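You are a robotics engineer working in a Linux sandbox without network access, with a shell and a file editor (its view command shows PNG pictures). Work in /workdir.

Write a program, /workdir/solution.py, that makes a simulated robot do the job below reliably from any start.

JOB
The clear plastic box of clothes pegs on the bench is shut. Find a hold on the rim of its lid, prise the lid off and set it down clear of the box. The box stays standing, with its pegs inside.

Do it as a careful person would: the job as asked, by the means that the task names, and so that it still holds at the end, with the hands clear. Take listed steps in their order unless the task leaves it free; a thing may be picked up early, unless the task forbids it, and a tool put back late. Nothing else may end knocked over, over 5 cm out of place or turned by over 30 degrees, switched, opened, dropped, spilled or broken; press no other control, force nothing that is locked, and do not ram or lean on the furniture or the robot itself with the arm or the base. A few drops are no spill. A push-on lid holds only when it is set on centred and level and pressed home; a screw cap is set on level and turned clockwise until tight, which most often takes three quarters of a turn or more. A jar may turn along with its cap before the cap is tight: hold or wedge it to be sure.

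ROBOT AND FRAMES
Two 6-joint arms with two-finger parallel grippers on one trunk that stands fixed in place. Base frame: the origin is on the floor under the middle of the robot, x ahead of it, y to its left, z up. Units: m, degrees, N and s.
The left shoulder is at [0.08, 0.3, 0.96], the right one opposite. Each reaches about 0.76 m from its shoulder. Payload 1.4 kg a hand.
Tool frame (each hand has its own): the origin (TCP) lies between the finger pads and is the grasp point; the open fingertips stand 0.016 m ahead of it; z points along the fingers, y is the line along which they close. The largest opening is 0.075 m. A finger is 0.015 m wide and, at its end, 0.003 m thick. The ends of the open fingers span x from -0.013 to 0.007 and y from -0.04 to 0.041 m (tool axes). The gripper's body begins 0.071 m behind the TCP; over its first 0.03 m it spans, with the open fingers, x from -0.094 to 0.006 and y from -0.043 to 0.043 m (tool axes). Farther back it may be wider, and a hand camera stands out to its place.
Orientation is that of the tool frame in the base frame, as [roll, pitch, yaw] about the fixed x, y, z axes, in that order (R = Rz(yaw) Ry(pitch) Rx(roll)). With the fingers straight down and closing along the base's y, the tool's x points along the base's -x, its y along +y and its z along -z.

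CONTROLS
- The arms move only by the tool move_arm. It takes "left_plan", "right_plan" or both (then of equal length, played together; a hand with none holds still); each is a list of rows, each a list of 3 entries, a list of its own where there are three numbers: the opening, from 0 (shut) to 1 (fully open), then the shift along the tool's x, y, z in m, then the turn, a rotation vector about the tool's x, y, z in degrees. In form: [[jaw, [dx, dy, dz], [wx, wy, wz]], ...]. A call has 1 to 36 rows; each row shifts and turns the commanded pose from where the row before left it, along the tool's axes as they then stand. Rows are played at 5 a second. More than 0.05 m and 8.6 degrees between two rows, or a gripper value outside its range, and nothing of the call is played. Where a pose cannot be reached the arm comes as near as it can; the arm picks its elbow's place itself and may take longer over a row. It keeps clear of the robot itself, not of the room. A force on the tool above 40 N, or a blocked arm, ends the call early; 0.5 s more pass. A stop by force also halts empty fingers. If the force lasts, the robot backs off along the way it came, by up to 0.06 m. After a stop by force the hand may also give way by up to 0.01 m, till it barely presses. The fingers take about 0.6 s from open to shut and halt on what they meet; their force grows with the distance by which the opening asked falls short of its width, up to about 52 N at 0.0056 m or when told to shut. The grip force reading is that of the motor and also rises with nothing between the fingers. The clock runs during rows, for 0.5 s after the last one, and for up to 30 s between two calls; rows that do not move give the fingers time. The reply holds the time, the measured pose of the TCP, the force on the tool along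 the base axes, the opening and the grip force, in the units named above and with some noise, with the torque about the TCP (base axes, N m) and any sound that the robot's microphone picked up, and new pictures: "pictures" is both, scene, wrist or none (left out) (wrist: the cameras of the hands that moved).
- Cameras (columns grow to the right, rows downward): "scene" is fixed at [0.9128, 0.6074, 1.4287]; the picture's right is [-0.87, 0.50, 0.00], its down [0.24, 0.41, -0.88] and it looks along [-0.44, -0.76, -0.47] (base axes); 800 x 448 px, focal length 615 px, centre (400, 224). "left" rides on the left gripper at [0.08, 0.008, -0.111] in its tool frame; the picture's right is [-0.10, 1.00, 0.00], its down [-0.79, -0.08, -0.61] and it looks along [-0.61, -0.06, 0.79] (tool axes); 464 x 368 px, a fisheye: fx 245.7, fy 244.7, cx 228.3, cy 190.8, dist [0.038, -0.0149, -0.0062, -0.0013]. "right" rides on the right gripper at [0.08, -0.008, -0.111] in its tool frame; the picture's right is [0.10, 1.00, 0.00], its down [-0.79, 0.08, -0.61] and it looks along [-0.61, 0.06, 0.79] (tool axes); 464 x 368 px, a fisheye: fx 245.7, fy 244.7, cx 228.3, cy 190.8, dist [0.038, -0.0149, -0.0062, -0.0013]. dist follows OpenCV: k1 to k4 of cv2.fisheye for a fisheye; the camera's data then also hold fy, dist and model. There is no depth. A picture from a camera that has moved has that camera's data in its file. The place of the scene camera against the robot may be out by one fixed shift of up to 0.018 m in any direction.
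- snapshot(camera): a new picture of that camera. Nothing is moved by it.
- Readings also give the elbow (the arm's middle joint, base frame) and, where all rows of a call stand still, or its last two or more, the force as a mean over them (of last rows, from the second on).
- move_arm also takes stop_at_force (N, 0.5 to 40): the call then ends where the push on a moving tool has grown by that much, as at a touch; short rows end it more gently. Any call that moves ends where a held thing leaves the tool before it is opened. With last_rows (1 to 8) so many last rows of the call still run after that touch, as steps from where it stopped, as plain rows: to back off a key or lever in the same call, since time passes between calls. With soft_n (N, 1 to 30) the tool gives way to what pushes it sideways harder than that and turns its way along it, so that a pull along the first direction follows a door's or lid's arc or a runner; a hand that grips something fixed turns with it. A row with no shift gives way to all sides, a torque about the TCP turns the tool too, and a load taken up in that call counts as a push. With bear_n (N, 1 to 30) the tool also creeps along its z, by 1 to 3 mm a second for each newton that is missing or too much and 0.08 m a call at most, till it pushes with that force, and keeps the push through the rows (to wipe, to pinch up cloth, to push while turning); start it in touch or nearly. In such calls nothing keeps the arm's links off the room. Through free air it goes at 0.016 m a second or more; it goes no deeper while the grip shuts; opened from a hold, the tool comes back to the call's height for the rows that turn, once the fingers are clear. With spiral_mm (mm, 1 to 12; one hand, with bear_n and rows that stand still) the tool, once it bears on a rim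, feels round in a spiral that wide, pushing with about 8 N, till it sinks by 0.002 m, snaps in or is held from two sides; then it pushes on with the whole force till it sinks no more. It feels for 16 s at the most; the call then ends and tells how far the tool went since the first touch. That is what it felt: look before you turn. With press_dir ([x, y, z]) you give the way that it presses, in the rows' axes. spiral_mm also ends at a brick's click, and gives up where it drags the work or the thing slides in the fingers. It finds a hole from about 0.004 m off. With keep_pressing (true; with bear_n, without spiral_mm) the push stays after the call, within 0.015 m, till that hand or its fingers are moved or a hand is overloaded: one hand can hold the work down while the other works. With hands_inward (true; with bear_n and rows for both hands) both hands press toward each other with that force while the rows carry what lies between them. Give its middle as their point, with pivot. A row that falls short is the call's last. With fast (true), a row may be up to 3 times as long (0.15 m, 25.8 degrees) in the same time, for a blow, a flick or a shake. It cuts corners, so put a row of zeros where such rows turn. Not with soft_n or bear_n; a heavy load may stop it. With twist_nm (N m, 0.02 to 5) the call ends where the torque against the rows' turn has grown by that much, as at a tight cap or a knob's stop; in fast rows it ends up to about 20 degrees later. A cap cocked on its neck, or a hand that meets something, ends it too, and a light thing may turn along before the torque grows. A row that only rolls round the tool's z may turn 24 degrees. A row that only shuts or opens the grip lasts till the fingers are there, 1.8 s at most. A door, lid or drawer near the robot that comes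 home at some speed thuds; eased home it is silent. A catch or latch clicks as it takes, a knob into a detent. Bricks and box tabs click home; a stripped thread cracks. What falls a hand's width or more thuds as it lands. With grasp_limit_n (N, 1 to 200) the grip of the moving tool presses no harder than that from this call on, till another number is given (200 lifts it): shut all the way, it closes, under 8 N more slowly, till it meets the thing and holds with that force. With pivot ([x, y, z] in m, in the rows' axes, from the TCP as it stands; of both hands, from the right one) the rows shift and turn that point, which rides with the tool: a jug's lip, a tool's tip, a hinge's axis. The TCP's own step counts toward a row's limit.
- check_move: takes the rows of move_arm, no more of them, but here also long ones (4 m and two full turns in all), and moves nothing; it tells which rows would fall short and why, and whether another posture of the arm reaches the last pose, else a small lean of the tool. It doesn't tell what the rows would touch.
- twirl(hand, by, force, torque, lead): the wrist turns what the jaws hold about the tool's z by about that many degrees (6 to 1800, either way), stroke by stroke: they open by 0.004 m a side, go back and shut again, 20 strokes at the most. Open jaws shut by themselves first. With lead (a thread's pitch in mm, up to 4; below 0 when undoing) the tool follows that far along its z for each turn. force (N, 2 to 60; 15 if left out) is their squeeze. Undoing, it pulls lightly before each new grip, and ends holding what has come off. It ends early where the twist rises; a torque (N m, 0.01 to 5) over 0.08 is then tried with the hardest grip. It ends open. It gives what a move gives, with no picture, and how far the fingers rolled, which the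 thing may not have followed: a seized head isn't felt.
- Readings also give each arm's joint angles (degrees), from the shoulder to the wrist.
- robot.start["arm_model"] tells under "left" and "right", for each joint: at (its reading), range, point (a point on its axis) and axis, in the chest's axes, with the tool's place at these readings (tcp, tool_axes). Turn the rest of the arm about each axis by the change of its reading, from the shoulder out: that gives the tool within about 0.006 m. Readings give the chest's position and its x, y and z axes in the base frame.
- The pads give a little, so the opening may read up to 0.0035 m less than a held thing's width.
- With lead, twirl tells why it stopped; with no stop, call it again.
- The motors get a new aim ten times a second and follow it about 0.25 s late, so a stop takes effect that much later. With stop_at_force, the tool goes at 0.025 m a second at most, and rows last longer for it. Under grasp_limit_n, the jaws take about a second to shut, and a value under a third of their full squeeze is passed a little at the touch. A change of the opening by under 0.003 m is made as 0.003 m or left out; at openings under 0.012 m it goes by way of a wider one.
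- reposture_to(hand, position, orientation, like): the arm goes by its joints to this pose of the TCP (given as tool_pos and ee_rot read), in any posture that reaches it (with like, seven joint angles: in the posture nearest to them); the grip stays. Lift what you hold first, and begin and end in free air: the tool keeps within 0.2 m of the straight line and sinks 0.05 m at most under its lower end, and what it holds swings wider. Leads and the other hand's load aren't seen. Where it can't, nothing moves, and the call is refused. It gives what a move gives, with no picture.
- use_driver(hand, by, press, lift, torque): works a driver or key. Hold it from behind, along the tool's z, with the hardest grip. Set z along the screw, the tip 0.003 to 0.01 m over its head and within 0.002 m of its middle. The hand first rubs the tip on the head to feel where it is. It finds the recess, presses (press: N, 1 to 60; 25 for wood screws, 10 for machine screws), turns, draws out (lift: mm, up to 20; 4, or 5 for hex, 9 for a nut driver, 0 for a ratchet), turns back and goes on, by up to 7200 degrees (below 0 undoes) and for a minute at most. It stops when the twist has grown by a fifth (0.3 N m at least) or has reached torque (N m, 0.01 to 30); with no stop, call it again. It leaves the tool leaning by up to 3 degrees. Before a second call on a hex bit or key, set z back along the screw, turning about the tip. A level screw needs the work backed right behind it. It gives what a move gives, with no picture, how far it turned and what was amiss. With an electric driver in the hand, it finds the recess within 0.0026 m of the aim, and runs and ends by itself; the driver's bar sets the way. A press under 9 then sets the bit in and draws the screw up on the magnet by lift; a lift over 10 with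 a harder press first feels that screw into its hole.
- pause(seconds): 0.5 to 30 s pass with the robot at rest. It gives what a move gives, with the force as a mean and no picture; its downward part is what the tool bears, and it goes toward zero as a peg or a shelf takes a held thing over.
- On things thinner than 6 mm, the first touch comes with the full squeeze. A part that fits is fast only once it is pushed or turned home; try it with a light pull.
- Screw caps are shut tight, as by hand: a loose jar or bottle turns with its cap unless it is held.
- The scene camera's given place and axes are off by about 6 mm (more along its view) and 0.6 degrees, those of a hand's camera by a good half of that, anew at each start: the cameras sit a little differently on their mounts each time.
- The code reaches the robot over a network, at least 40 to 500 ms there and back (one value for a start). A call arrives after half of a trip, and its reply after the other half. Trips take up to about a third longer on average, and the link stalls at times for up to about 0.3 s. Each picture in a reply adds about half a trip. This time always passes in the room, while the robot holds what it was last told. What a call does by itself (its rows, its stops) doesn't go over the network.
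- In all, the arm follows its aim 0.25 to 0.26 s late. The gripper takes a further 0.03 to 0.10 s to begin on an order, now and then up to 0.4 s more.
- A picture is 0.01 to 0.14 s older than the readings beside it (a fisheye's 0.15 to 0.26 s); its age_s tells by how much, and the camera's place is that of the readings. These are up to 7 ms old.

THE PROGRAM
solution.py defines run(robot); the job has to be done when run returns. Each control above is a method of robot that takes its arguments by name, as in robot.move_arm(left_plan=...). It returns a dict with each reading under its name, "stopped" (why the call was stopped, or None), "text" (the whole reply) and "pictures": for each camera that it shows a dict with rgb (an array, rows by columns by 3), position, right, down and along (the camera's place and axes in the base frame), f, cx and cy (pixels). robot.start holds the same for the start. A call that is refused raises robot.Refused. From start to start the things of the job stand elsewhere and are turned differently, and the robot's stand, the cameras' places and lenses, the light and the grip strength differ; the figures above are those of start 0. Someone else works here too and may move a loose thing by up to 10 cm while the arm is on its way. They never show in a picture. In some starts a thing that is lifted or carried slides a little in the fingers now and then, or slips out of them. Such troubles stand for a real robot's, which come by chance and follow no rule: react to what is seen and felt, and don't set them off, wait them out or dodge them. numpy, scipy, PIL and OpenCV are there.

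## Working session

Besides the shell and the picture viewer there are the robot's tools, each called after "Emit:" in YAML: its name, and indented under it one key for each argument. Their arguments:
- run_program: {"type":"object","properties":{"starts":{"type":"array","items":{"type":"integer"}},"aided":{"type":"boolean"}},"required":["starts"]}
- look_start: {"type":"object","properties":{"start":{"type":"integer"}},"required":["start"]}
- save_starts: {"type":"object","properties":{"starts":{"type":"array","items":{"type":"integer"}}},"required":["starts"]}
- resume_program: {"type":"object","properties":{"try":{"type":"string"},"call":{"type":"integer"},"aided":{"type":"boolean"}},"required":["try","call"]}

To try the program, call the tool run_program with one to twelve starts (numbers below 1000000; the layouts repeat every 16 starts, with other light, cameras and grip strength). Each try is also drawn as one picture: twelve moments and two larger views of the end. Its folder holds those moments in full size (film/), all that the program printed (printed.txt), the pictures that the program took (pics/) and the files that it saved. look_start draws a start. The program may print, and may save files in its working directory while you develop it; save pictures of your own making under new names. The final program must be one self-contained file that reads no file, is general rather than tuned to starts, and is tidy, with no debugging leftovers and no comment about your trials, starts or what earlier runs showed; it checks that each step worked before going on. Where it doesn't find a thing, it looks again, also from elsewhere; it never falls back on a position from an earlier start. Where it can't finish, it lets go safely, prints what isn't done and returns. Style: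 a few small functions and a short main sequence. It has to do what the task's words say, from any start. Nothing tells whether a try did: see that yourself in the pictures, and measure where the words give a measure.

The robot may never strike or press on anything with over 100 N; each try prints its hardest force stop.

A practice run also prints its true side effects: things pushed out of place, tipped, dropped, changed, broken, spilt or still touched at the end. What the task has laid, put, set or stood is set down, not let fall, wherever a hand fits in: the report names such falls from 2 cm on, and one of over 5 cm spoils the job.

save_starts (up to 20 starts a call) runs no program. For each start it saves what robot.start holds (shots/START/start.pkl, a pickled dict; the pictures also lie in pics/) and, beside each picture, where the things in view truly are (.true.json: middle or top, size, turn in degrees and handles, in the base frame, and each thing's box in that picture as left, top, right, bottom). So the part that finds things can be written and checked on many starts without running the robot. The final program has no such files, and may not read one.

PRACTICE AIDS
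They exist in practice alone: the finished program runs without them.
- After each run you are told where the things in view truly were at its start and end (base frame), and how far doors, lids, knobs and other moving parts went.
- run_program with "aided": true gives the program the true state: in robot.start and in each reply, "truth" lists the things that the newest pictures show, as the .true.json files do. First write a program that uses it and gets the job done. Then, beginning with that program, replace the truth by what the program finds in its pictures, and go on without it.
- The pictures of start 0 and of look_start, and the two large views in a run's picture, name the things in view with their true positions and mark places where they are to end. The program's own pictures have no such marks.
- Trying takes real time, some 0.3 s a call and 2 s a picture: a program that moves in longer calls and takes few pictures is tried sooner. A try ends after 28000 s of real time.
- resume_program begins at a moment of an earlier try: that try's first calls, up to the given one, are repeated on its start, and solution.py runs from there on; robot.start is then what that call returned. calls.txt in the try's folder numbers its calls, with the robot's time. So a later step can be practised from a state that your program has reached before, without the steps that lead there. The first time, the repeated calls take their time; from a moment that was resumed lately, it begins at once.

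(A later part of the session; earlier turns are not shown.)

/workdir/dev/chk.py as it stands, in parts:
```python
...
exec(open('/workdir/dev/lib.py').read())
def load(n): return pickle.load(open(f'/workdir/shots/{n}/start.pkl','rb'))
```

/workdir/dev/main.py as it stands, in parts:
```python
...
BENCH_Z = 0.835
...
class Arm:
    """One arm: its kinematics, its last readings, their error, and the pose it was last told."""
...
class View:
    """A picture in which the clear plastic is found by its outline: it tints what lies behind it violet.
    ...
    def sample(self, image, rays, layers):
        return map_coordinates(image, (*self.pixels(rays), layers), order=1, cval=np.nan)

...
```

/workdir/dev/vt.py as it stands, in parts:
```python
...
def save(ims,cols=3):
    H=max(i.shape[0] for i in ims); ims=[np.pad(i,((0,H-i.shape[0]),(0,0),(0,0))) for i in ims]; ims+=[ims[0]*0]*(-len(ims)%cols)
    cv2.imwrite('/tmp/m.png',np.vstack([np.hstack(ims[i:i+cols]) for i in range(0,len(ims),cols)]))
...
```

View /tmp/m.png

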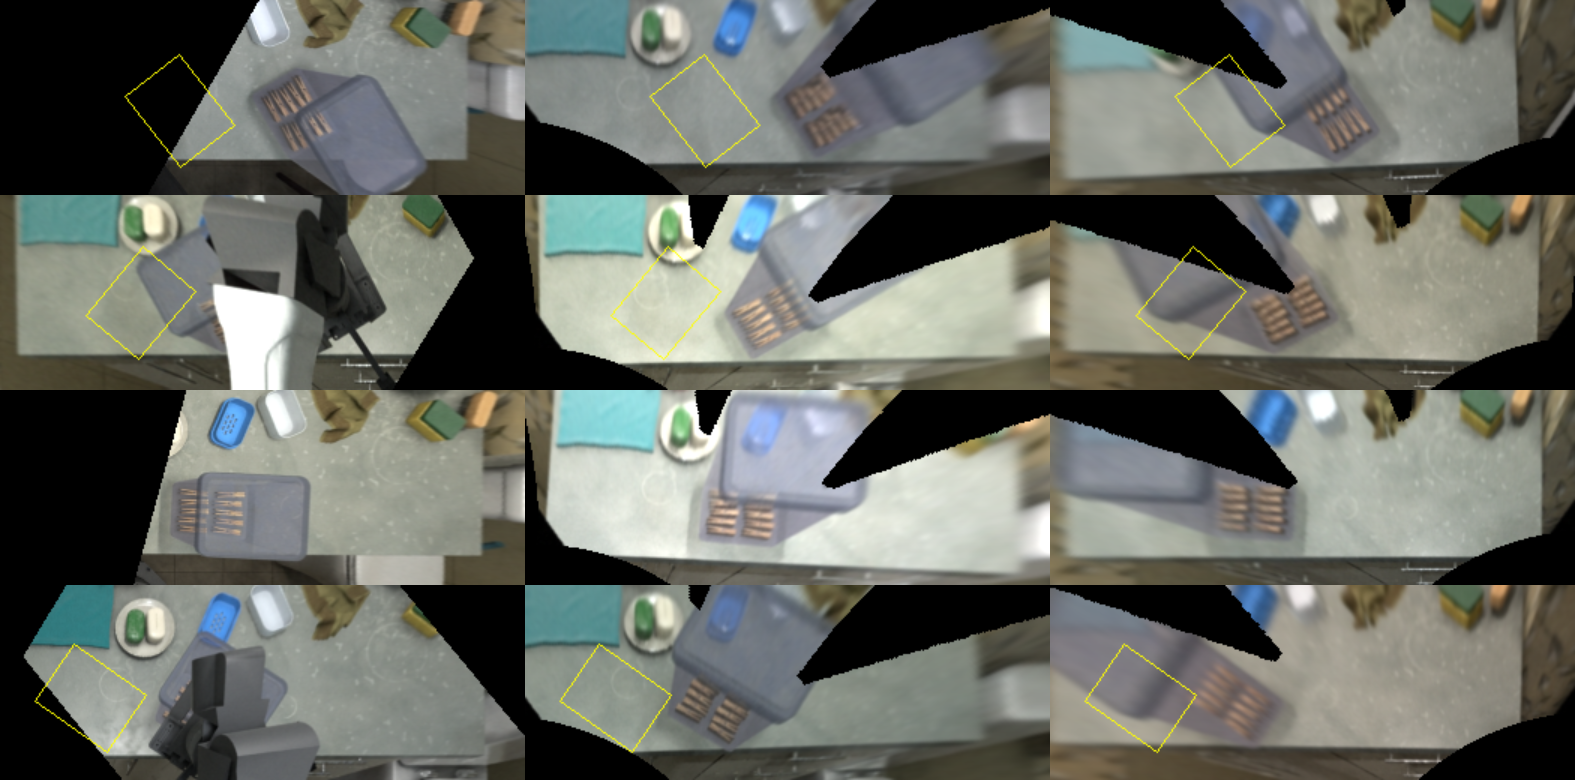

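```bash
cd /workdir; wc -l dev/*.py; cat dev/build.sh
```

```text
   37 dev/aid.py
    3 dev/chk.py
  281 dev/core.py
  281 dev/core_old.py
    5 dev/dbg.py
   19 dev/e1.py
   10 dev/e10.py
   22 dev/e11.py
   28 dev/e12.py
   27 dev/e13.py
   28 dev/e14.py
   30 dev/e15.py
    9 dev/e2.py
   11 dev/e3.py
   12 dev/e4.py
   21 dev/e5.py
   20 dev/e6.py
   39 dev/e7.py
   23 dev/e8.py
   22 dev/e9.py
   41 dev/feas.py
   40 dev/feas2.py
   99 dev/lib.py
  481 dev/main.py
   66 dev/mock.py
   14 dev/mont.py
   11 dev/t1.py
   28 dev/t2.py
   40 dev/t3.py
   10 dev/t4.py
   17 dev/t5.py
   15 dev/tint.py
   11 dev/tint2.py
   25 dev/top.py
  113 dev/vis.py
   40 dev/vt.py
   26 dev/x1.py
 2005 total
#!/bin/bash
# dev build: core + aid, keeping the last reply for traces
cd /workdir/dev; cat "$@" | sed 's/^        self.popped |= /        self.last = reply\n&/' > /workdir/solution.py
```

```bash
cd /workdir; cat dev/main.py
```

```text
"""Prise the lid off the peg box and set it down on the bench, clear of the box.

One hand, the holder, pinches the lid's rim. The other, the prier, pushes on the opposite wall with its
lower fingertip and spreads its jaws, so that the upper finger lifts the rim while the wall is held down.
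"""
import cv2
import numpy as np
from scipy.ndimage import map_coordinates
from scipy.spatial.transform import Rotation

HANDS = ("left", "right")
UP = np.array([0.0, 0.0, 1.0])

# The bench and the box, in metres.
BENCH_Z = 0.835
LID_SIZE = np.array([0.184, 0.236])
SKIRT_HEIGHT, LID_THICKNESS = 0.118, 0.013
SKIRT_Z = BENCH_Z + SKIRT_HEIGHT
OVERHANG = 0.007
WALL_LEAN = 0.1

# The robot.
OPEN = 0.075
JOINTS = [0, 1, 3, 4, 5, 6]
STIFFNESS = np.array([80.0, 80.0, 80.0, 10.0, 10.0, 10.0])
FINGER = [(0.016, -0.013, 0.003), (-0.02, -0.04, 0.012), (-0.05, -0.08, 0.024), (-0.071, -0.094, 0.024)]


class Failed(Exception):
    """A step did not work."""


# ---------------------------------------------------------------- geometry

def unit(v):
    return np.asarray(v, float) / np.linalg.norm(v)


def heading(degrees):
    return np.array([np.cos(np.radians(degrees)), np.sin(np.radians(degrees)), 0.0])


def bearing(v):
    return np.degrees(np.arctan2(v[1], v[0]))


def turned(rotvec):
    return Rotation.from_rotvec(rotvec).as_matrix()


def rotvec(R):
    return Rotation.from_matrix(R).as_rotvec()


def frame(direction, dip, x):
    """Tool orientation with the fingers along a level direction, dipped by degrees, and the camera towards x."""
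    z = unit(direction) * np.cos(np.radians(dip)) - UP * np.sin(np.radians(dip))
    x = unit(x - z * (x @ z))
    return np.column_stack([x, np.cross(z, x), z])


def dipped(R, degrees):
    return turned(unit(np.cross(UP, R[:, 2])) * np.radians(degrees)) @ R


# ---------------------------------------------------------------- the robot

class Arm:
    """One arm: its kinematics, its last readings, their error, and the pose it was last told."""

    def __init__(self, name, start):
        model = start["arm_model"][name]
        chest, origin = np.array(start["chest axes"]).T, np.array(start["chest position"])
        self.name = name
        self.side = 1 if name == "left" else -1
        self.zero = np.radians(model["at"])[JOINTS]
        self.limits = np.radians(model["range"])[JOINTS].T
        self.points = np.array(model["point"])[JOINTS] @ chest.T + origin
        self.axes = np.array([unit(chest @ a) for a in np.array(model["axis"])[JOINTS]])
        self.tool = chest @ model["tcp"] + origin, turned(rotvec(chest @ np.array(model["tool_axes"]).T))
        self.offset, self.tilt = np.zeros(3), np.eye(3)
        self.read(start)
        self.aim = self.p, self.R, OPEN

    def read(self, reply):
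        self.p = np.array(reply[self.name + "_tool_pos"])
        self.R = Rotation.from_euler("xyz", reply[self.name + "_ee_rot"], degrees=True).as_matrix()
        self.q = np.radians(reply[self.name + "_joint angles"])[JOINTS]
        self.gap = reply[self.name + "_finger_gap"]

    def rebase(self):
        """Count further moves from where the unloaded tool has come to rest."""
        self.aim = self.p, self.R, self.aim[2]

    def corrected(self, p, R):
        """What the readings say when the tool truly is at p, R."""
        return p + self.offset, self.tilt @ R

    def forward(self, q):
        """Tool position and orientation, and a point on and the direction of each joint's axis."""
        R, t, points, axes = np.eye(3), np.zeros(3), [], []
        for point, axis, turn in zip(self.points, self.axes, turned(self.axes * (q - self.zero)[:, None])):
            points.append(R @ point + t)
            axes.append(R @ axis)
            t, R = t + R @ (point - turn @ point), R @ turn
        return R @ self.tool[0] + t, R @ self.tool[1], np.array(points), np.array(axes)

    def inverse(self, p, R):
        """Joint angles for a tool pose, and by how much they miss it."""
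        q = self.q
        for _ in range(40):
            at, facing, points, axes = self.forward(q)
            miss = np.r_[p - at, 0.2 * rotvec(R @ facing.T)]
            if np.linalg.norm(miss) < 1e-4:
                break
            J = np.vstack([np.cross(axes, at - points).T, 0.2 * axes.T])
            step = np.linalg.solve(J.T @ J + 1e-4 * np.eye(6), J.T @ miss)
            q = np.clip(q + step * min(1.0, 0.4 / np.abs(step).max()), *self.limits)
        return q, np.linalg.norm(miss)

    def pushing(self, p, R, force, at):
        """The pose to command so that the soft arm rests at p, R while it pushes with force at a point."""
        q = self.inverse(p, R)[0]
        points, axes = self.forward(q)[2:]
        return self.forward(np.clip(q + np.cross(axes, at - points) @ force / STIFFNESS, *self.limits))[:2]


class Rig:
    """Both arms, moved through absolute poses, and the cameras."""

    def __init__(self, robot):
        self.robot = robot
        self.arms = [Arm(name, robot.start) for name in HANDS]
        self.popped = False

    def move(self, goals, step=0.04, rows=1, hold=0):
        """Move the arms {arm: (position, orientation, gap)} in straight lines; True if nothing stopped them."""
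        for arm, (p, R, _) in goals.items():
            shift, turn = np.linalg.norm(p - arm.aim[0]), np.linalg.norm(rotvec(arm.aim[1].T @ R))
            rows = max(rows, int(np.ceil(max(shift / step, np.degrees(turn) / 8))))
        rows = min(rows, 36 - hold)
        plans = {}
        for arm, (p, R, gap) in goals.items():
            p0, R0, _ = arm.aim
            turn = rotvec(R0.T @ R) / rows
            plan = [[gap / OPEN, ((R0 @ turned(turn * i)).T @ (p - p0) / rows).tolist(), np.degrees(turn).tolist()]
                    for i in range(rows)]
            plans[arm.name + "_plan"] = plan + [[gap / OPEN, [0, 0, 0], [0, 0, 0]]] * hold
        reply = self.robot.move_arm(**plans)
        self.popped |= "pop" in reply["text"]
        for arm in self.arms:
            arm.read(reply)
        for arm, goal in goals.items():
            arm.aim = (arm.p, arm.R, goal[2]) if reply["stopped"] else goal
        return not reply["stopped"]

    def view(self, arm=None):
        """A new picture from an arm's camera, or from the scene camera."""
        name = arm.name if arm else "scene"
        return View(self.robot.snapshot(camera=name)["pictures"][name], arm)


# ---------------------------------------------------------------- seeing

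def block(lower, upper):
    """Points on the edges of a round-cornered block, each with the normals of the two faces that meet there.

    lower and upper give its two ends as (width, length, corner radius, height).
    """
    angles = np.radians(np.add.outer([0, 90, 180, 270], [0, 30, 60, 90])).ravel()
    corners = np.repeat([[1, 1], [-1, 1], [-1, -1], [1, -1]], 4, axis=0)
    low, high = (np.c_[corners * (np.array([w, l]) / 2 - r) + r * np.c_[np.cos(angles), np.sin(angles)], [z] * 16]
                 for w, l, r, z in (lower, upper))
    walls = [unit(np.cross(low[i] - low[i - 1], high[i] - low[i])) for i in range(16)]
    samples = []
    for i in range(16):
        for a, b, other in ((low[i - 1], low[i], -UP), (high[i - 1], high[i], UP), (low[i - 1], high[i - 1], walls[i - 1])):
            count = int(np.ceil(np.linalg.norm(b - a) / 0.012))
            samples += [(a + (b - a) * (k + 0.5) / count, walls[i], other) for k in range(count)]
    return np.array(samples)


def lid_at(height):
    return block((*LID_SIZE, 0.022, height), (*LID_SIZE - 0.005, 0.02, height + LID_THICKNESS))


OPEN_BOX = block((0.147, 0.199, 0.014, 0.0), (0.171, 0.222, 0.021, 0.124))
SHUT_BOX = np.concatenate([OPEN_BOX[OPEN_BOX[:, 0, 2] < SKIRT_HEIGHT], lid_at(SKIRT_HEIGHT)])
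LOOSE_LID = lid_at(0.0)


class View:
    """A picture in which the clear plastic is found by its outline: it tints what lies behind it violet.

    A guess is (x, y, yaw) of a model on the bench, then the camera's errors: tilts about x and y, and height.
    """

    def __init__(self, picture, arm):
        self.picture, self.arm = picture, arm
        self.position = np.array(picture["position"])
        self.axes = np.array([picture["right"], picture["down"], picture["along"]])
        self.doubt = np.array([0.05, 0.05, 0.012] if arm else [0.01, 0.01, 0.012])
        self.colour = np.log(cv2.GaussianBlur(picture["rgb"].astype(np.float32), (0, 0), 1.0) + 12)
        if arm:
            self.colour[self.own_hand()] = np.nan
        self.tint = self.colour[..., 2] - self.colour[..., 1]
        self.cues = np.stack([self.tint, -0.5 * self.colour[..., 1]], axis=-1)

    def pixels(self, rays):
        """Rows and columns at which directions in the camera's axes are seen."""
        x, y, z = rays.T
        picture = self.picture
        scale = 1 / np.maximum(z, 1e-3)
        if self.arm:
            r = np.hypot(x, y) + 1e-9
            angle = np.minimum(np.arctan2(r, z), 1.4)
            scale = angle * np.polyval([*picture["dist"][::-1], 1], angle ** 2) / r
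        return picture["cy"] + picture.get("fy", picture["f"]) * y * scale, picture["cx"] + picture["f"] * x * scale

    def sample(self, image, rays, layers):
        return map_coordinates(image, (*self.pixels(rays), layers), order=1, cval=np.nan)

    def own_hand(self):
        arm, mask = self.arm, np.zeros(self.colour.shape[:2], np.uint8)
        finger = np.array([[x, arm.gap / 2 + y, z] for z, back, thick in FINGER for x in (back, 0.007) for y in (0, thick)])
        palm = np.array([[x, y, z] for x in (-0.094, 0.006) for y in (-0.045, 0.045) for z in (-0.071, -0.13)])
        for part in (finger, finger * [1, -1, 1], palm):
            rows, columns = self.pixels((part @ arm.R.T + arm.p - self.position) @ self.axes.T)
            cv2.fillConvexPoly(mask, cv2.convexHull(np.c_[columns, rows].astype(np.int32)), 1)
        return cv2.dilate(mask, np.ones((7, 7), np.uint8)) > 0

    def place(self, guesses):
        """Where each guess puts the model in the frame of the camera's given place: its foot and its axes."""
        tilt = turned(np.c_[guesses[:, 3:5], np.zeros(len(guesses))])
        foot = np.c_[guesses[:, :2], BENCH_Z + guesses[:, 5]]
        return self.position + np.einsum("nij,nj->ni", tilt, foot - self.position), tilt @ turned(guesses[:, 2:3] * UP)

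    def contrast(self, model, guesses, probe, unseen, cues):
        """How well (up to 1) the tint falls off across each guess's outline; hidden parts count as unseen."""
        foot, R = self.place(guesses)
        points, one, other = model.transpose(1, 0, 2)
        eye = np.einsum("nij,ni->nj", R, self.position - foot)
        facing = [eye @ normal.T > np.sum(points * normal, axis=1) for normal in (one, other)]
        guess, edge = np.nonzero(facing[0] != facing[1])
        outward = (one + other) / np.linalg.norm(one + other, axis=1, keepdims=True)
        to_camera = (self.axes @ R)[guess]
        ray = np.einsum("nij,nj->ni", to_camera, points[edge] - eye[guess])
        step = np.einsum("nij,nj->ni", to_camera, outward[edge]) * probe
        skirt = (np.isclose(points[:, 2], SKIRT_HEIGHT) & (other[:, 2] == -1))[edge]
        fall = self.sample(cues, ray - step, skirt) - self.sample(cues, ray + step, skirt)
        fall = np.nan_to_num(np.tanh(fall / 0.07), nan=unseen)
        return np.bincount(guess, fall, len(guesses)) / np.maximum(np.bincount(guess, minlength=len(guesses)), 1)

    def refine(self, model, guess, seed=0):
        """Improve a guess by a random search that narrows as it goes; gives it with its score."""
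        random = np.random.default_rng(seed)
        spread = np.diag(np.r_[0.012, 0.012, 0.12, self.doubt * 0.7] ** 2)
        pixel = np.linalg.norm(self.position - [*guess[:2], BENCH_Z]) / self.picture["f"]
        for narrowed in np.linspace(0, 1, 24):
            tries = random.multivariate_normal(guess, spread, 250)
            score = self.contrast(model, tries, 0.012 * (1.5 * pixel / 0.012) ** narrowed, 0.7 * narrowed ** 0.5, self.cues)
            best = tries[np.argsort(0.003 * np.sum((tries[:, 3:] / self.doubt) ** 2, axis=1) - score)[:30]]
            spread = 0.4 * spread + 0.6 * (best - guess).T @ (best - guess) / len(best)
            guess = best.mean(axis=0)
        return guess, self.contrast(model, guess[None], 2.5 * pixel, 0.4, self.cues)[0]

    def search(self, model, middle=(0.63, 0.03), reach=(0.16, 0.38)):
        """The best guess for a model within reach of a place on the bench, with its score."""
        xs, ys = (np.arange(m - r, m + r + 0.001, 0.02) for m, r in zip(middle, reach))
        grid = np.stack(np.meshgrid(xs, ys, np.radians(np.arange(0, 180, 15)), 0, 0, 0), -1).reshape(-1, 6)
        score = self.contrast(model, grid, 0.014, 0.0, self.cues)
        found = []
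        for _ in range(4):
            guess = grid[np.argmax(score)]
            found.append(self.refine(model, guess))
            alike = np.abs(np.sin(grid[:, 2] - guess[2])) < 0.6
            score[alike & (np.linalg.norm(grid[:, :2] - guess[:2], axis=1) < 0.05)] = -1
        return max(found, key=lambda f: f[1])


# ---------------------------------------------------------------- poses

class Grip:
    """How the hands take the box. across points from the prier's wall to the holder's, along away from the robot."""

    def __init__(self, rig, box):
        self.centre = np.array([box[0], box[1], 0.0])
        best = 90 + 1.1 * bearing(box)
        quarters = np.round((np.degrees(box[2]) - best) / 90)
        off = np.degrees(box[2]) - best - 90 * quarters
        self.side = 1 if off > 0 else -1
        self.holder, self.prier = rig.arms[::self.side]
        self.crosswise = np.radians(90 * quarters)
        self.width = LID_SIZE[int(quarters) % 2]
        self.best = best
        self.face(best + off)

    def face(self, degrees):
        self.azimuth = degrees
        self.skew = (degrees - self.best) * self.side
        self.across = self.side * heading(degrees)
        self.along = heading(degrees - 90)

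    def guess(self):
        return np.array([*self.centre[:2], np.radians(self.azimuth) + self.crosswise, 0, 0, 0])


def look_pose(arm):
    return np.array([0.39, 0.33 * arm.side, 1.12]), frame(heading(-30 * arm.side), 58, -UP), OPEN


def pinch_pose(grip):
    """The holder's pose with its fingers above and below the rim, their slanting edges along the wall."""
    R = frame(-grip.across + grip.along * np.tan(np.radians(33)), 3, grip.along)
    tip = grip.centre + grip.across * (grip.width / 2 - OVERHANG) + UP * (SKIRT_Z + LID_THICKNESS / 2)
    return tip - R @ [-0.009, 0, 0.016], R


def pry_pose(grip, gap):
    """The prier's pose with both fingertips at the wall, the upper one right under the rim."""
    slant = np.radians(np.clip(26 + 1.2 * grip.skew, 25, 50))
    R = frame(grip.across + grip.along * np.tan(slant), 0, grip.across + UP * WALL_LEAN)
    tip = grip.centre - grip.across * (grip.width / 2 - OVERHANG) - grip.along * 0.02 + UP * (SKIRT_Z - 0.004)
    return tip - R @ fingertip(R, gap, 1), R


def fingertip(R, gap, upper):
    """The corner of the prier's upper (1) or lower (-1) fingertip that meets the wall, in the tool's frame."""
    return np.array([0.005, upper * np.sign(R[2, 1]) * gap / 2, 0.016])


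def upper_tip(arm):
    return arm.p + arm.R @ fingertip(arm.R, arm.gap, 1)


def hover_pose(p, R, outward):
    """A pose short of a working pose, from which the hand's camera sees the box."""
    return p - R[:, 2] * 0.04 + outward * 0.04 + UP * 0.045, dipped(R, 11), OPEN


# ---------------------------------------------------------------- steps

def find_box(rig):
    rig.move({arm: look_pose(arm) for arm in rig.arms}, hold=1)
    views = [rig.view(arm) for arm in (None, *rig.arms)]
    found = [view.search(SHUT_BOX) for view in views]
    log_look(views, found)
    return max(found, key=lambda f: f[1] + 0.1 * (f is found[0]))[0]


def sight(rig, arm, grip):
    """Measure the box from close by, and with it the error of the arm's readings."""
    view = rig.view(arm)
    guess, score = max((view.refine(SHUT_BOX, grip.guess(), seed) for seed in range(3)), key=lambda f: f[1])
    log_sight(view, guess, score)
    grip.centre[:2] = guess[:2]
    grip.face(np.degrees(guess[2] - grip.crosswise))
    arm.tilt = turned([*guess[3:5], 0])
    lever = arm.p + arm.R[:, 2] * 0.05 - view.position
    arm.offset = arm.tilt @ lever - lever + UP * guess[5]
    arm.rebase()


def pinch_rim(rig, grip):
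    arm = grip.holder
    p, R, gap = hover_pose(*pinch_pose(grip), grip.across)
    rig.move({arm: (p, R, gap)}, hold=2)
    sight(rig, arm, grip)
    p, R = arm.corrected(*pinch_pose(grip))
    p = p - UP * 0.005
    rig.move({arm: (p + grip.across * 0.025, R, 0.045)}, step=0.02, hold=1)
    trace(rig, grip, "short", p + grip.across * 0.025)
    arm.rebase()
    rig.move({arm: (p - grip.across * 0.009, R, 0.045)}, step=0.01)
    rig.move({arm: (p - grip.across * 0.013, R, 0.0)}, rows=5)
    trace(rig, grip, "pinched", p)
    if not 0.009 < arm.gap < 0.017:
        raise Failed("no hold on the rim")
    rig.move({arm: (p + UP * 0.003, R, 0.0)}, step=0.008)


def turn_box(rig, grip, degrees):
    """Turn the box on the spot by its lid."""
    arm = grip.holder
    p, R, _ = arm.aim
    middle = grip.centre + arm.offset
    for part in np.linspace(0, degrees, int(np.ceil(abs(degrees) / 20)) + 1)[1:]:
        turn = turned(UP * np.radians(part))
        rig.move({arm: (middle + turn @ (p - middle), turn @ R, 0.0)}, step=0.008)
    grip.face(grip.azimuth + degrees)


def squeeze(rig, grip, rest, push, lift, gap, low):
    """The prier pushes on the wall, as if at low under its upper fingertip, and lifts; the holder bears against it."""
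    holder, prier = grip.holder, grip.prier
    (hp, hR), (tip, R) = rest[holder], rest[prier]
    if push:
        tip = tip + grip.across * np.clip((upper_tip(prier) - tip) @ grip.across, -0.03, 0.03)
    force = grip.across * push + UP * lift
    goals = {prier: (*prier.pushing(tip - R @ fingertip(R, gap, 1), R, prier.tilt @ force, tip - UP * low), gap),
             holder: (*holder.pushing(hp, hR, holder.tilt @ -force, hp + hR @ [-0.025, 0, 0]), 0.0)}
    ok = rig.move(goals, step=0.012, rows=3, hold=1)
    trace(rig, grip, f"N{push:.0f} U{lift:.0f} g{gap * 1000:.0f}")
    return ok


def hook_rim(rig, grip, gap):
    """Set the prier's fingertips on the wall and slide them up to the rim; gives where both hands rest."""
    holder, prier = grip.holder, grip.prier
    p, R = prier.corrected(*pry_pose(grip, gap))
    below = UP * 0.011
    rig.move({prier: (p - below - grip.across * 0.025, R, gap)}, step=0.02, hold=1)
    trace(rig, grip, "short", p - below - grip.across * 0.025, prier)
    prier.rebase()
    rig.move({prier: (p - below, R, gap)}, step=0.012)
    tip = p + R @ fingertip(R, gap, 1)
    rest = {holder: holder.aim[:2], prier: (tip - below, R)}
    squeeze(rig, grip, rest, 7, 0, gap, gap / 2)
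    rest[prier] = tip + UP * 0.006, R
    for lift in (5, 7, 9):
        squeeze(rig, grip, rest, 5, lift, gap, gap / 2)
        if upper_tip(prier)[2] > tip[2] + 0.002:
            break
    return rest


def prise(rig, grip):
    prier = grip.prier
    gap = 0.059
    rig.move({prier: hover_pose(*pry_pose(grip, gap), -grip.across)}, hold=2)
    sight(rig, prier, grip)
    rest = hook_rim(rig, grip, gap)
    for push, gap in ((13, 0.0645), (19, 0.068), (26, 0.0715), (33, OPEN)):
        squeeze(rig, grip, rest, push, push * OPEN / grip.width + 3, gap, gap + 0.015)
        if rig.popped:
            break
    squeeze(rig, grip, rest, 0, 0, gap, 0)
    rig.move({prier: hover_pose(*prier.corrected(*pry_pose(grip, OPEN)), -grip.across)}, step=0.02)
    rig.move({prier: look_pose(prier)})
    trace(rig, grip, "released")
    if not rig.popped:
        raise Failed("the lid is still on")


def set_down(rig, grip):
    arm = grip.holder
    p, R = arm.p, arm.R
    arm.rebase()
    rig.move({arm: (p + UP * 0.075, R, 0.0)}, step=0.012)
    trace(rig, grip, "lifted", p + UP * 0.075)
    keep("lifted", rig.view(arm))
    spot = np.array([0.63, grip.centre[1] + grip.side * 0.28, 0.0])
    turn = turned(UP * np.radians(bearing(spot - [0, 0.3 * grip.side, 0]) - 10 * grip.side - bearing(R[:, 2])))
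    p, R = spot + turn @ (p - grip.centre), turn @ R
    rig.move({arm: (p + UP * 0.075, R, 0.0)}, step=0.025)
    trace(rig, grip, "carried")
    low = np.array([p[0], p[1], BENCH_Z + 0.042 + arm.offset[2]])
    rig.move({arm: (low, dipped(R, 13), 0.0)}, step=0.015, hold=1)
    trace(rig, grip, "low", low)
    rig.move({arm: (low + UP * 0.003, dipped(R, 20), OPEN)}, rows=5)
    trace(rig, grip, "open")
    rig.move({arm: (arm.aim[0] - unit(R[:, 2] * [1, 1, 0]) * 0.05, arm.aim[1], OPEN)}, step=0.008)


def run(robot):
    rig = Rig(robot)
    try:
        grip = Grip(rig, find_box(rig))
        pinch_rim(rig, grip)
        turn = (np.clip(grip.skew, 0, 7) - grip.skew) * grip.side
        turn_box(rig, grip, turn)
        trace(rig, grip, f"turned {turn:.0f} w{grip.width} {grip.holder.name}")
        prise(rig, grip)
        turn_box(rig, grip, -turn)
        trace(rig, grip, "back")
        set_down(rig, grip)
        rig.move({arm: look_pose(arm) for arm in rig.arms}, hold=1)
        log_end([rig.view(arm) for arm in (None, *rig.arms)])
    except Failed as why:
        say("FAILED", why)
    dump()
```

```bash
cd /workdir; cat dev/aid.py; cat dev/vt.py; cat dev/t5.py; cat dev/mock.py; cat dev/lastn.sh
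```

```text
import pickle, copy
SHOTS = []; TRUTH = {}
def say(*a):
    with open('say.txt', 'a') as f: print(*a, file=f)
def things(reply):
    tr = reply.get('truth'); tr = tr['things'] if isinstance(tr, dict) else tr or []
    return {('lid' if 'lid' in t['name'] else 'box'): t for t in tr if t['name'].startswith('storage')}
def brief(t): return ' '.join(f"{k} {[round(1000*x) for x in v['centre']]} {v['yaw']:.0f} t{v['tilt']}" for k, v in sorted(t.items()))
_view = Rig.view
def _view2(self, arm=None):
    snap = self.robot.snapshot; got = []
    name = arm.name if arm else 'scene'
    reply = snap(camera=name)
    v = View(reply['pictures'][name], arm); v.truth = things(reply); v.tool = arm and (arm.p, arm.R, arm.gap); v.name = name
    return v
Rig.view = _view2
def keep(tag, v): SHOTS.append(dict(tag=tag, name=v.name, pic=v.picture, truth=v.truth, tool=v.tool))
def err(v, g, s):
    t = v.truth.get('box')
    e = f"{np.round((g[:2]-t['centre'][:2])*1000)} {(np.degrees(g[2])-t['yaw']+90)%180-90:.1f}" if t else f"at {np.round(g[:2]*1000)} {np.degrees(g[2]):.0f}"
    return f"{v.name} s{s:.2f} e{e} tilt{np.degrees(g[3:5]).round(1)} dz{g[5]*1000:.0f}"
def log_look(views, found):
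    for v in views: keep('look', v)
    say('look', brief(views[0].truth), ' | '.join(err(v, *f) for v, f in zip(views, found)))
def log_sight(v, g, s): keep('sight', v); say('sight', err(v, g, s))
def log_end(views):
    for v in views: keep('end', v)
def trace(rig, grip, tag, want=None, arm=None):
    if tag[0] == 'N':
        r = rig.last; a = grip.prier; R = a.tilt.T @ a.R; tip = a.p - a.offset + R @ fingertip(R, a.gap, 1); F = np.array(r[a.name + '_ft_force']); G = np.array(r[grip.holder.name + '_ft_force'])
        s = f"n{(tip-grip.centre)@grip.across*1000:.0f} t{(tip-grip.centre)@grip.along*1000:.0f} z{tip[2]*1000:.0f} lean {-np.degrees(np.arcsin(R[:,1]@grip.across))*np.sign(R[2,1]):.1f} gap {a.gap*1000:.1f}/{r[a.name+'_grasp_force']:.0f} F {-F@grip.across:.0f},{-F@grip.along:.0f},{-F[2]:.0f} B {G@grip.across:.0f},{G[2]:.0f} {'POP' if rig.popped else ''}"
    else:
        a = arm or grip.holder
        s = f"gap {grip.holder.gap*1000:.1f} " + ('' if want is None else f"off {np.round((a.p-want)*1000)} ")
        if tag != 'short' and 'truth' in rig.last: s += brief(things(rig.robot.snapshot(camera='scene')))
    say(tag, s, (rig.last['stopped'] or '')[:90], *[l for l in rig.last['text'].split('\n') if 'short' in l or 'heard' in l])
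def dump(): pickle.dump(SHOTS, open('shots.pkl', 'wb'))
import sys,pickle,time,glob,types; sys.path.insert(0,'/workdir/dev')
from main import *
def mk(sh):
    arm=sh['tool'] and types.SimpleNamespace(p=sh['tool'][0],R=sh['tool'][1],gap=sh['tool'][2],name=sh['name'])
    return View(sh['pic'],arm)
def shots(folders,tag):
    for f in folders:
        try: L=pickle.load(open(f+'/shots.pkl','rb'))
        except FileNotFoundError: continue
        for sh in L:
            if sh['tag']==tag and 'pic' in sh: yield f.split('/')[-1],sh
def true_guess(sh,k='box'):
    t=sh['truth'][k]; return np.array([*t['centre'][:2],np.radians(t['yaw']),0,0,0])
def draw(view, model, g, im, col=(0,255,0)):
    p,R=view.place(g[None]); p,R=p[0],R[0]
    pts,one,other=model.transpose(1,0,2); eye=R.T@(view.position-p)
    sil=(np.sum((eye-pts)*one,1)>0)!=(np.sum((eye-pts)*other,1)>0)
    v,u=view.pixels((pts[sil]@R.T+p-view.position)@view.axes.T)
    s=im.shape[1]/view.tint.shape[1]
    for a,b in zip(u,v):
        if abs(a)<5000 and abs(b)<5000: cv2.circle(im,(int(((a+.5)*s-.5)*16),int(((b+.5)*s-.5)*16)),20,col,-1,cv2.LINE_AA,4)
def image(v,w=600):
    im=np.clip(v.picture['rgb'][...,::-1]*1.3,0,255).astype('uint8')
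    im=cv2.resize(im,(w,im.shape[0]*w//im.shape[1]),interpolation=cv2.INTER_CUBIC); return im
def save(ims,cols=3):
    H=max(i.shape[0] for i in ims); ims=[np.pad(i,((0,H-i.shape[0]),(0,0),(0,0))) for i in ims]; ims+=[ims[0]*0]*(-len(ims)%cols)
    cv2.imwrite('/tmp/m.png',np.vstack([np.hstack(ims[i:i+cols]) for i in range(0,len(ims),cols)]))
def tiperr(v,g,g0):
    p,R=v.place(g[None]); p0,R0=v.place(g0[None])
    tip=v.arm.p+v.arm.R[:,2]*0.06+(g0[0]-v.arm.p[0],g0[1]-v.arm.p[1],0)/np.linalg.norm(g0[:2]-v.arm.p[:2])*0.03-UP*0.04
    return np.r_[1000*(R0[0]@(R[0].T@(tip-p[0]))+p0[0]-tip), np.degrees(rotvec(R0[0]@R[0].T))]
if __name__=='__main__':
    ims=[]
    for f,sh in shots(sys.argv[1:],'sight'):
        v=mk(sh); g0=true_guess(sh)
        res=sorted([v.refine(SHUT_BOX,g0,s) for s in range(5)],key=lambda r:-r[1])
        E=np.array([tiperr(v,g,g0) for g,s in res])
        print(f,sh['name'][0],'s',np.round([res[0][1],res[-1][1]],2),'true-read',E[0].round(1),'sd',E.std(0).round(1))
        im=image(v); draw(v,SHUT_BOX,res[0][0],im); ims.append(im)
    save(ims[:6],3 if len(ims)!=4 else 2)
from vt import *
ims=[]
for f in sys.argv[1:]:
    for _,sh in shots([f],'look'):
        if sh['name']=='scene' and 0: continue
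        v=mk(sh); g,s=v.search(SHUT_BOX)
        xs=np.arange(0.92,0.4,-.004); ys=np.arange(0.7,-0.7,-.004)
        P=np.stack(np.meshgrid(xs,ys,BENCH_Z+g[5],indexing='ij'),-1).reshape(-1,3)
        rays=(P-v.position)@turned([*g[3:5],0]).T@v.axes.T
        C=np.stack([v.sample(v.colour,rays,np.full(len(P),k)) for k in range(3)],-1).reshape(len(xs),len(ys),3)
        im=np.nan_to_num(np.clip((np.exp(C)-12)*1.3,0,255))[...,::-1].astype('uint8').copy()
        t=[x for _,x in shots([f],'end')][0]['truth'].get('lid') or [x for _,x in shots([f],'end')][1]['truth'].get('lid')
        if t:
            c=np.array([[1,1],[-1,1],[-1,-1],[1,-1]])*LID_SIZE/2; R=turned(UP*np.radians(t['yaw']))[:2,:2]; c=c@R.T+t['centre'][:2]
            cv2.polylines(im,[np.c_[(0.7-c[:,1])/.004,(0.92-c[:,0])/.004].astype(np.int32)],True,(0,255,255),1)
        ims.append(cv2.resize(im,None,fx=1.5,fy=1.5))
save(ims,3)
"""kinematic mock: checks reach and clearances of all commanded free poses"""
import pickle, sys, importlib.util, numpy as np, inspect
from scipy.spatial.transform import Rotation as Rot
spec = importlib.util.spec_from_file_location('sol', '/workdir/solution.py'); S = importlib.util.module_from_spec(spec); spec.loader.exec_module(S)
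ST = pickle.load(open('/workdir/shots/15/start.pkl', 'rb'))
def handpts(gap):
    P = []
    for s in (-1, 1):
        for z, x, th in ((0.016, -0.013, .003), (-0.019, -0.04, .01), (-0.039, -0.06, .018), (-0.059, -0.094, .024)):
            for xx in (x, 0.007): P += [[xx, s * gap / 2, z], [xx, s * (gap / 2 + th), z]]
        for z in (-0.071, -0.1):
            for xx in (-0.094, 0.006): P.append([xx, s * 0.043, z])
        for z in (-0.13, -0.17, -0.22):
            for xx in (-0.085, -0.005): P.append([xx, s * 0.04, z])
        for z in (-0.105, -0.135):
            for xx in (0.06, 0.1): P.append([xx, s * 0.025, z])
    return np.array(P)
class Mock:
    def __init__(s, box):
        s.start = ST; s.box = np.array(box, float); s.arms = {h: S.Arm(h, ST) for h in S.HANDS}; s.cmd = {h: [a.p, a.R] for h, a in s.arms.items()}; s.gap = dict(left=.075, right=.075); s.issues = []; s.n = 0
    def reply(s):
        r = dict(stopped=None, text='pop')
        for h, a in s.arms.items():
            q = np.zeros(7); q[S.JOINTS] = np.degrees(a.q)
            r.update({h + '_tool_pos': s.cmd[h][0], h + '_ee_rot': Rot.from_matrix(s.cmd[h][1]).as_euler('xyz', degrees=True), h + '_joint angles': q, h + '_finger_gap': s.gap[h] or 0.013})
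        return r
    def move_arm(s, **kw):
        s.n += 1; fr = inspect.stack()[2]; fn = f'{fr.function}:{fr.lineno}'
        for h, a in s.arms.items():
            worst = 0; clear = 1; low = 1; wq = None
            def clearance():
                P = s.cmd[h][0] + handpts(s.gap[h]) @ s.cmd[h][1].T
                L = (P - [*s.box[:2], 0.9]) @ S.turned(S.UP * np.radians(s.box[2])); D = np.abs(L) - [0.092 - .022, 0.118 - .022, 0.066]
                dxy = np.linalg.norm(np.maximum(D[:, :2], 0), axis=1) - 0.022
                return np.maximum(dxy, D[:, 2]).min(), (P[:, 2] - 0.835 + 1.0 * (P[:, 0] < 0.44)).min()
            c0 = clearance()[0]
            for jaw, d, w in kw.get(h + '_plan', []):
                assert np.linalg.norm(d) <= 0.05 and np.linalg.norm(w) <= 8.6 and 0 <= jaw <= 1
                p, R = s.cmd[h]; s.cmd[h] = [p + R @ d, R @ S.turned(np.radians(w))]; s.gap[h] = jaw * 0.075
                a.q, e = a.inverse(*s.cmd[h])
                if e > worst: worst, wq = e, a.q
                c, l = clearance(); clear = min(clear, c); low = min(low, l)
            if worst > 0.002: s.issues.append(f'{fn}:{h[0]} ik {worst*1000:.0f} q{np.degrees(wq).round().astype(int).tolist()}')
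            if clear < 0.045 and clear < min(c0, clearance()[0]) - 0.004 and s.gap[h]: s.issues.append(f'{fn}:{h[0]} box {clear*1000:.0f}')
            if low < -0.004: s.issues.append(f'{fn}:{h[0]} bench {low*1000:.0f}')
        return s.reply()
def test(box):
    m = Mock(box); S.keep = S.say = S.trace = S.log_end = lambda *a: None; S.dump = lambda: None; S.Rig.view = lambda *a: None
    def find_box(rig, *a):
        rig.move({arm: S.look_pose(arm) for arm in rig.arms}); return np.array([*m.box[:2], np.radians(m.box[2])])
    S.find_box = find_box; S.sight = lambda *a: True
    tb = S.turn_box
    def turn_box(rig, grip, d): tb(rig, grip, d); m.box[2] += d
    S.turn_box = turn_box; S.squeeze = lambda *a, **k: True; S.run(m); S.turn_box = tb
    return m.issues
if __name__ == '__main__':
    import json, glob
    if len(sys.argv) > 1:
        for x in (.55, .68):
            for y in (-.2, 0, .2):
                for off in (1, 25, 44):
                    print(x, y, off, test([x, y, 90 + 1.1 * np.degrees(np.arctan2(y, x)) + off + 90 * int(sys.argv[1])]))
    else:
      for n in range(16):
        b = [x for x in json.load(open(glob.glob(f'/workdir/shots/{n}/pics/*scene*.true.json')[0]))['things'] if x['name'] == 'storage box'][0]
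        print(n, b['centre'][:2], b['yaw'], test([*b['centre'][:2], b['yaw']]))
#!/bin/bash
cd /workdir; for d in $(ls -d runs/* | tail -$1); do echo "== $d"; cat $d/say.txt 2>/dev/null | sed 's/  */ /g'; tail -3 $d/printed.txt; done
```

```bash
cd /workdir; python3 - <<'E'
import json,glob
for n in range(16):
    names={}
    for f in glob.glob(f'shots/{n}/pics/*.true.json'):
        for t in json.load(open(f))['things']: names[t['name']]=t
    print(n,'; '.join(f"{k[:14]} {[round(x,2) for x in t['centre'][:2]]} {[round(x,2) for x in t['size']]}" for k,t in names.items() if 'peg' not in k and 'lid' not in k))
E
ls runs | tail -12
```

```text
0 storage box [0.61, -0.07] [0.17, 0.22, 0.12]
1 storage box [0.62, 0.01] [0.17, 0.22, 0.12]
2 storage box [0.59, 0.15] [0.17, 0.22, 0.12]
3 storage box [0.56, -0.08] [0.17, 0.22, 0.12]
4 storage box [0.59, -0.09] [0.17, 0.22, 0.12]
5 storage box [0.58, -0.0] [0.17, 0.22, 0.12]
6 storage box [0.6, -0.02] [0.17, 0.22, 0.12]
7 storage box [0.67, -0.1] [0.17, 0.22, 0.12]
8 storage box [0.58, 0.04] [0.17, 0.22, 0.12]
9 storage box [0.58, 0.19] [0.17, 0.22, 0.12]
10 storage box [0.62, -0.06] [0.17, 0.22, 0.12]
11 storage box [0.66, -0.08] [0.17, 0.22, 0.12]
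12 storage box [0.59, 0.05] [0.17, 0.22, 0.12]
13 storage box [0.6, 0.15] [0.17, 0.22, 0.12]
14 storage box [0.6, -0.11] [0.17, 0.22, 0.12]
15 storage box [0.56, 0.03] [0.17, 0.22, 0.12]
023_start0
024_start0
024_start2
024_start4
024_start9
025_start4
026_start4
027_start0
027_start12
027_start13
027_start2
027_start9
```

```bash
cd /workdir; cat dev/top.py; cat > dev/t6.py <<'E'
from vt import *
import json
ims=[]
for n in range(16):
    st=pickle.load(open(f'/workdir/shots/{n}/start.pkl','rb'))
    row=[]
    acc=None
    for name in ('left','right'):
        pic=st['pictures'][name]; a=Arm(name,st)
        v=View(pic,a)
    v=View(st['pictures']['scene'],None)
    xs=np.arange(0.95,0.4,-.004); ys=np.arange(0.7,-0.7,-.004)
    P=np.stack(np.meshgrid(xs,ys,BENCH_Z,indexing='ij'),-1).reshape(-1,3)
    rays=(P-v.position)@v.axes.T
    C=np.stack([v.sample(v.colour,rays,np.full(len(P),k)) for k in range(3)],-1).reshape(len(xs),len(ys),3)
    im=np.nan_to_num(np.clip((np.exp(C)-12)*1.2,0,255))[...,::-1].astype('uint8').copy()
    for x in (.5,.6,.7,.8): cv2.line(im,(0,int((0.95-x)/.004)),(8,int((0.95-x)/.004)),(0,255,255),1)
    cv2.putText(im,str(n),(12,14),0,.5,(0,255,255),1)
    ims.append(im)
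save(ims,4)
E
python3 dev/t6.py
```

```text
import pickle, numpy as np, cv2, sys
def project(pic, P):
    d = P - np.array(pic['position']); x, y, z = d @ pic['right'], d @ pic['down'], d @ pic['along']
    if pic.get('model') and 'fish' in pic['model']:
        r = np.hypot(x, y) + 1e-9; th = np.arctan2(r, z); k = pic['dist']
        s = th * (1 + k[0]*th**2 + k[1]*th**4 + k[2]*th**6 + k[3]*th**8) / r
    else: s = 1 / np.maximum(z, 1e-6)
    return np.stack([pic['cx'] + pic['f'] * x * s, pic['cy'] + pic.get('fy', pic['f']) * y * s], -1)
def top(pic, z=0.835, res=0.003):
    xs = np.arange(1.05, 0.3, -res); ys = np.arange(0.8, -0.8, -res)
    P = np.stack([*np.meshgrid(xs, ys, indexing='ij'), np.full((len(xs), len(ys)), z)], -1)
    uv = project(pic, P).astype(np.float32)
    return cv2.remap(np.ascontiguousarray(pic['rgb'][..., ::-1]), uv[..., 0], uv[..., 1], cv2.INTER_LINEAR)
if __name__ == '__main__':
    ims = []
    for n in range(16):
        st = pickle.load(open(f'shots/{n}/start.pkl', 'rb')); pic = st['pictures']['scene']
        if n == 0: print({k: v for k, v in pic.items() if k != 'rgb'}, {k: v for k, v in st['pictures']['left'].items() if k != 'rgb'})
        print(n, np.round(pic['position'], 2), pic['f'], pic['rgb'].shape, pic.get('dist'))
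        im = top(pic)
        for x in (0.4, 0.6, 0.8): cv2.line(im, (0, int((1.05 - x) / .003)), (999, int((1.05 - x) / .003)), (0, 255, 255), 1)
        for y in (-0.4, 0, 0.4): cv2.line(im, (int((.8 - y) / .003), 0), (int((.8 - y) / .003), 999), (0, 255, 255), 1)
        cv2.putText(im, str(n), (5, 20), 0, 0.7, (0, 0, 255), 2); ims.append(im)
    ims += [ims[0] * 0] * 2
    cv2.imwrite('/tmp/m.png', np.vstack([np.hstack(ims[i:i + 3]) for i in range(0, 18, 3)]))
```

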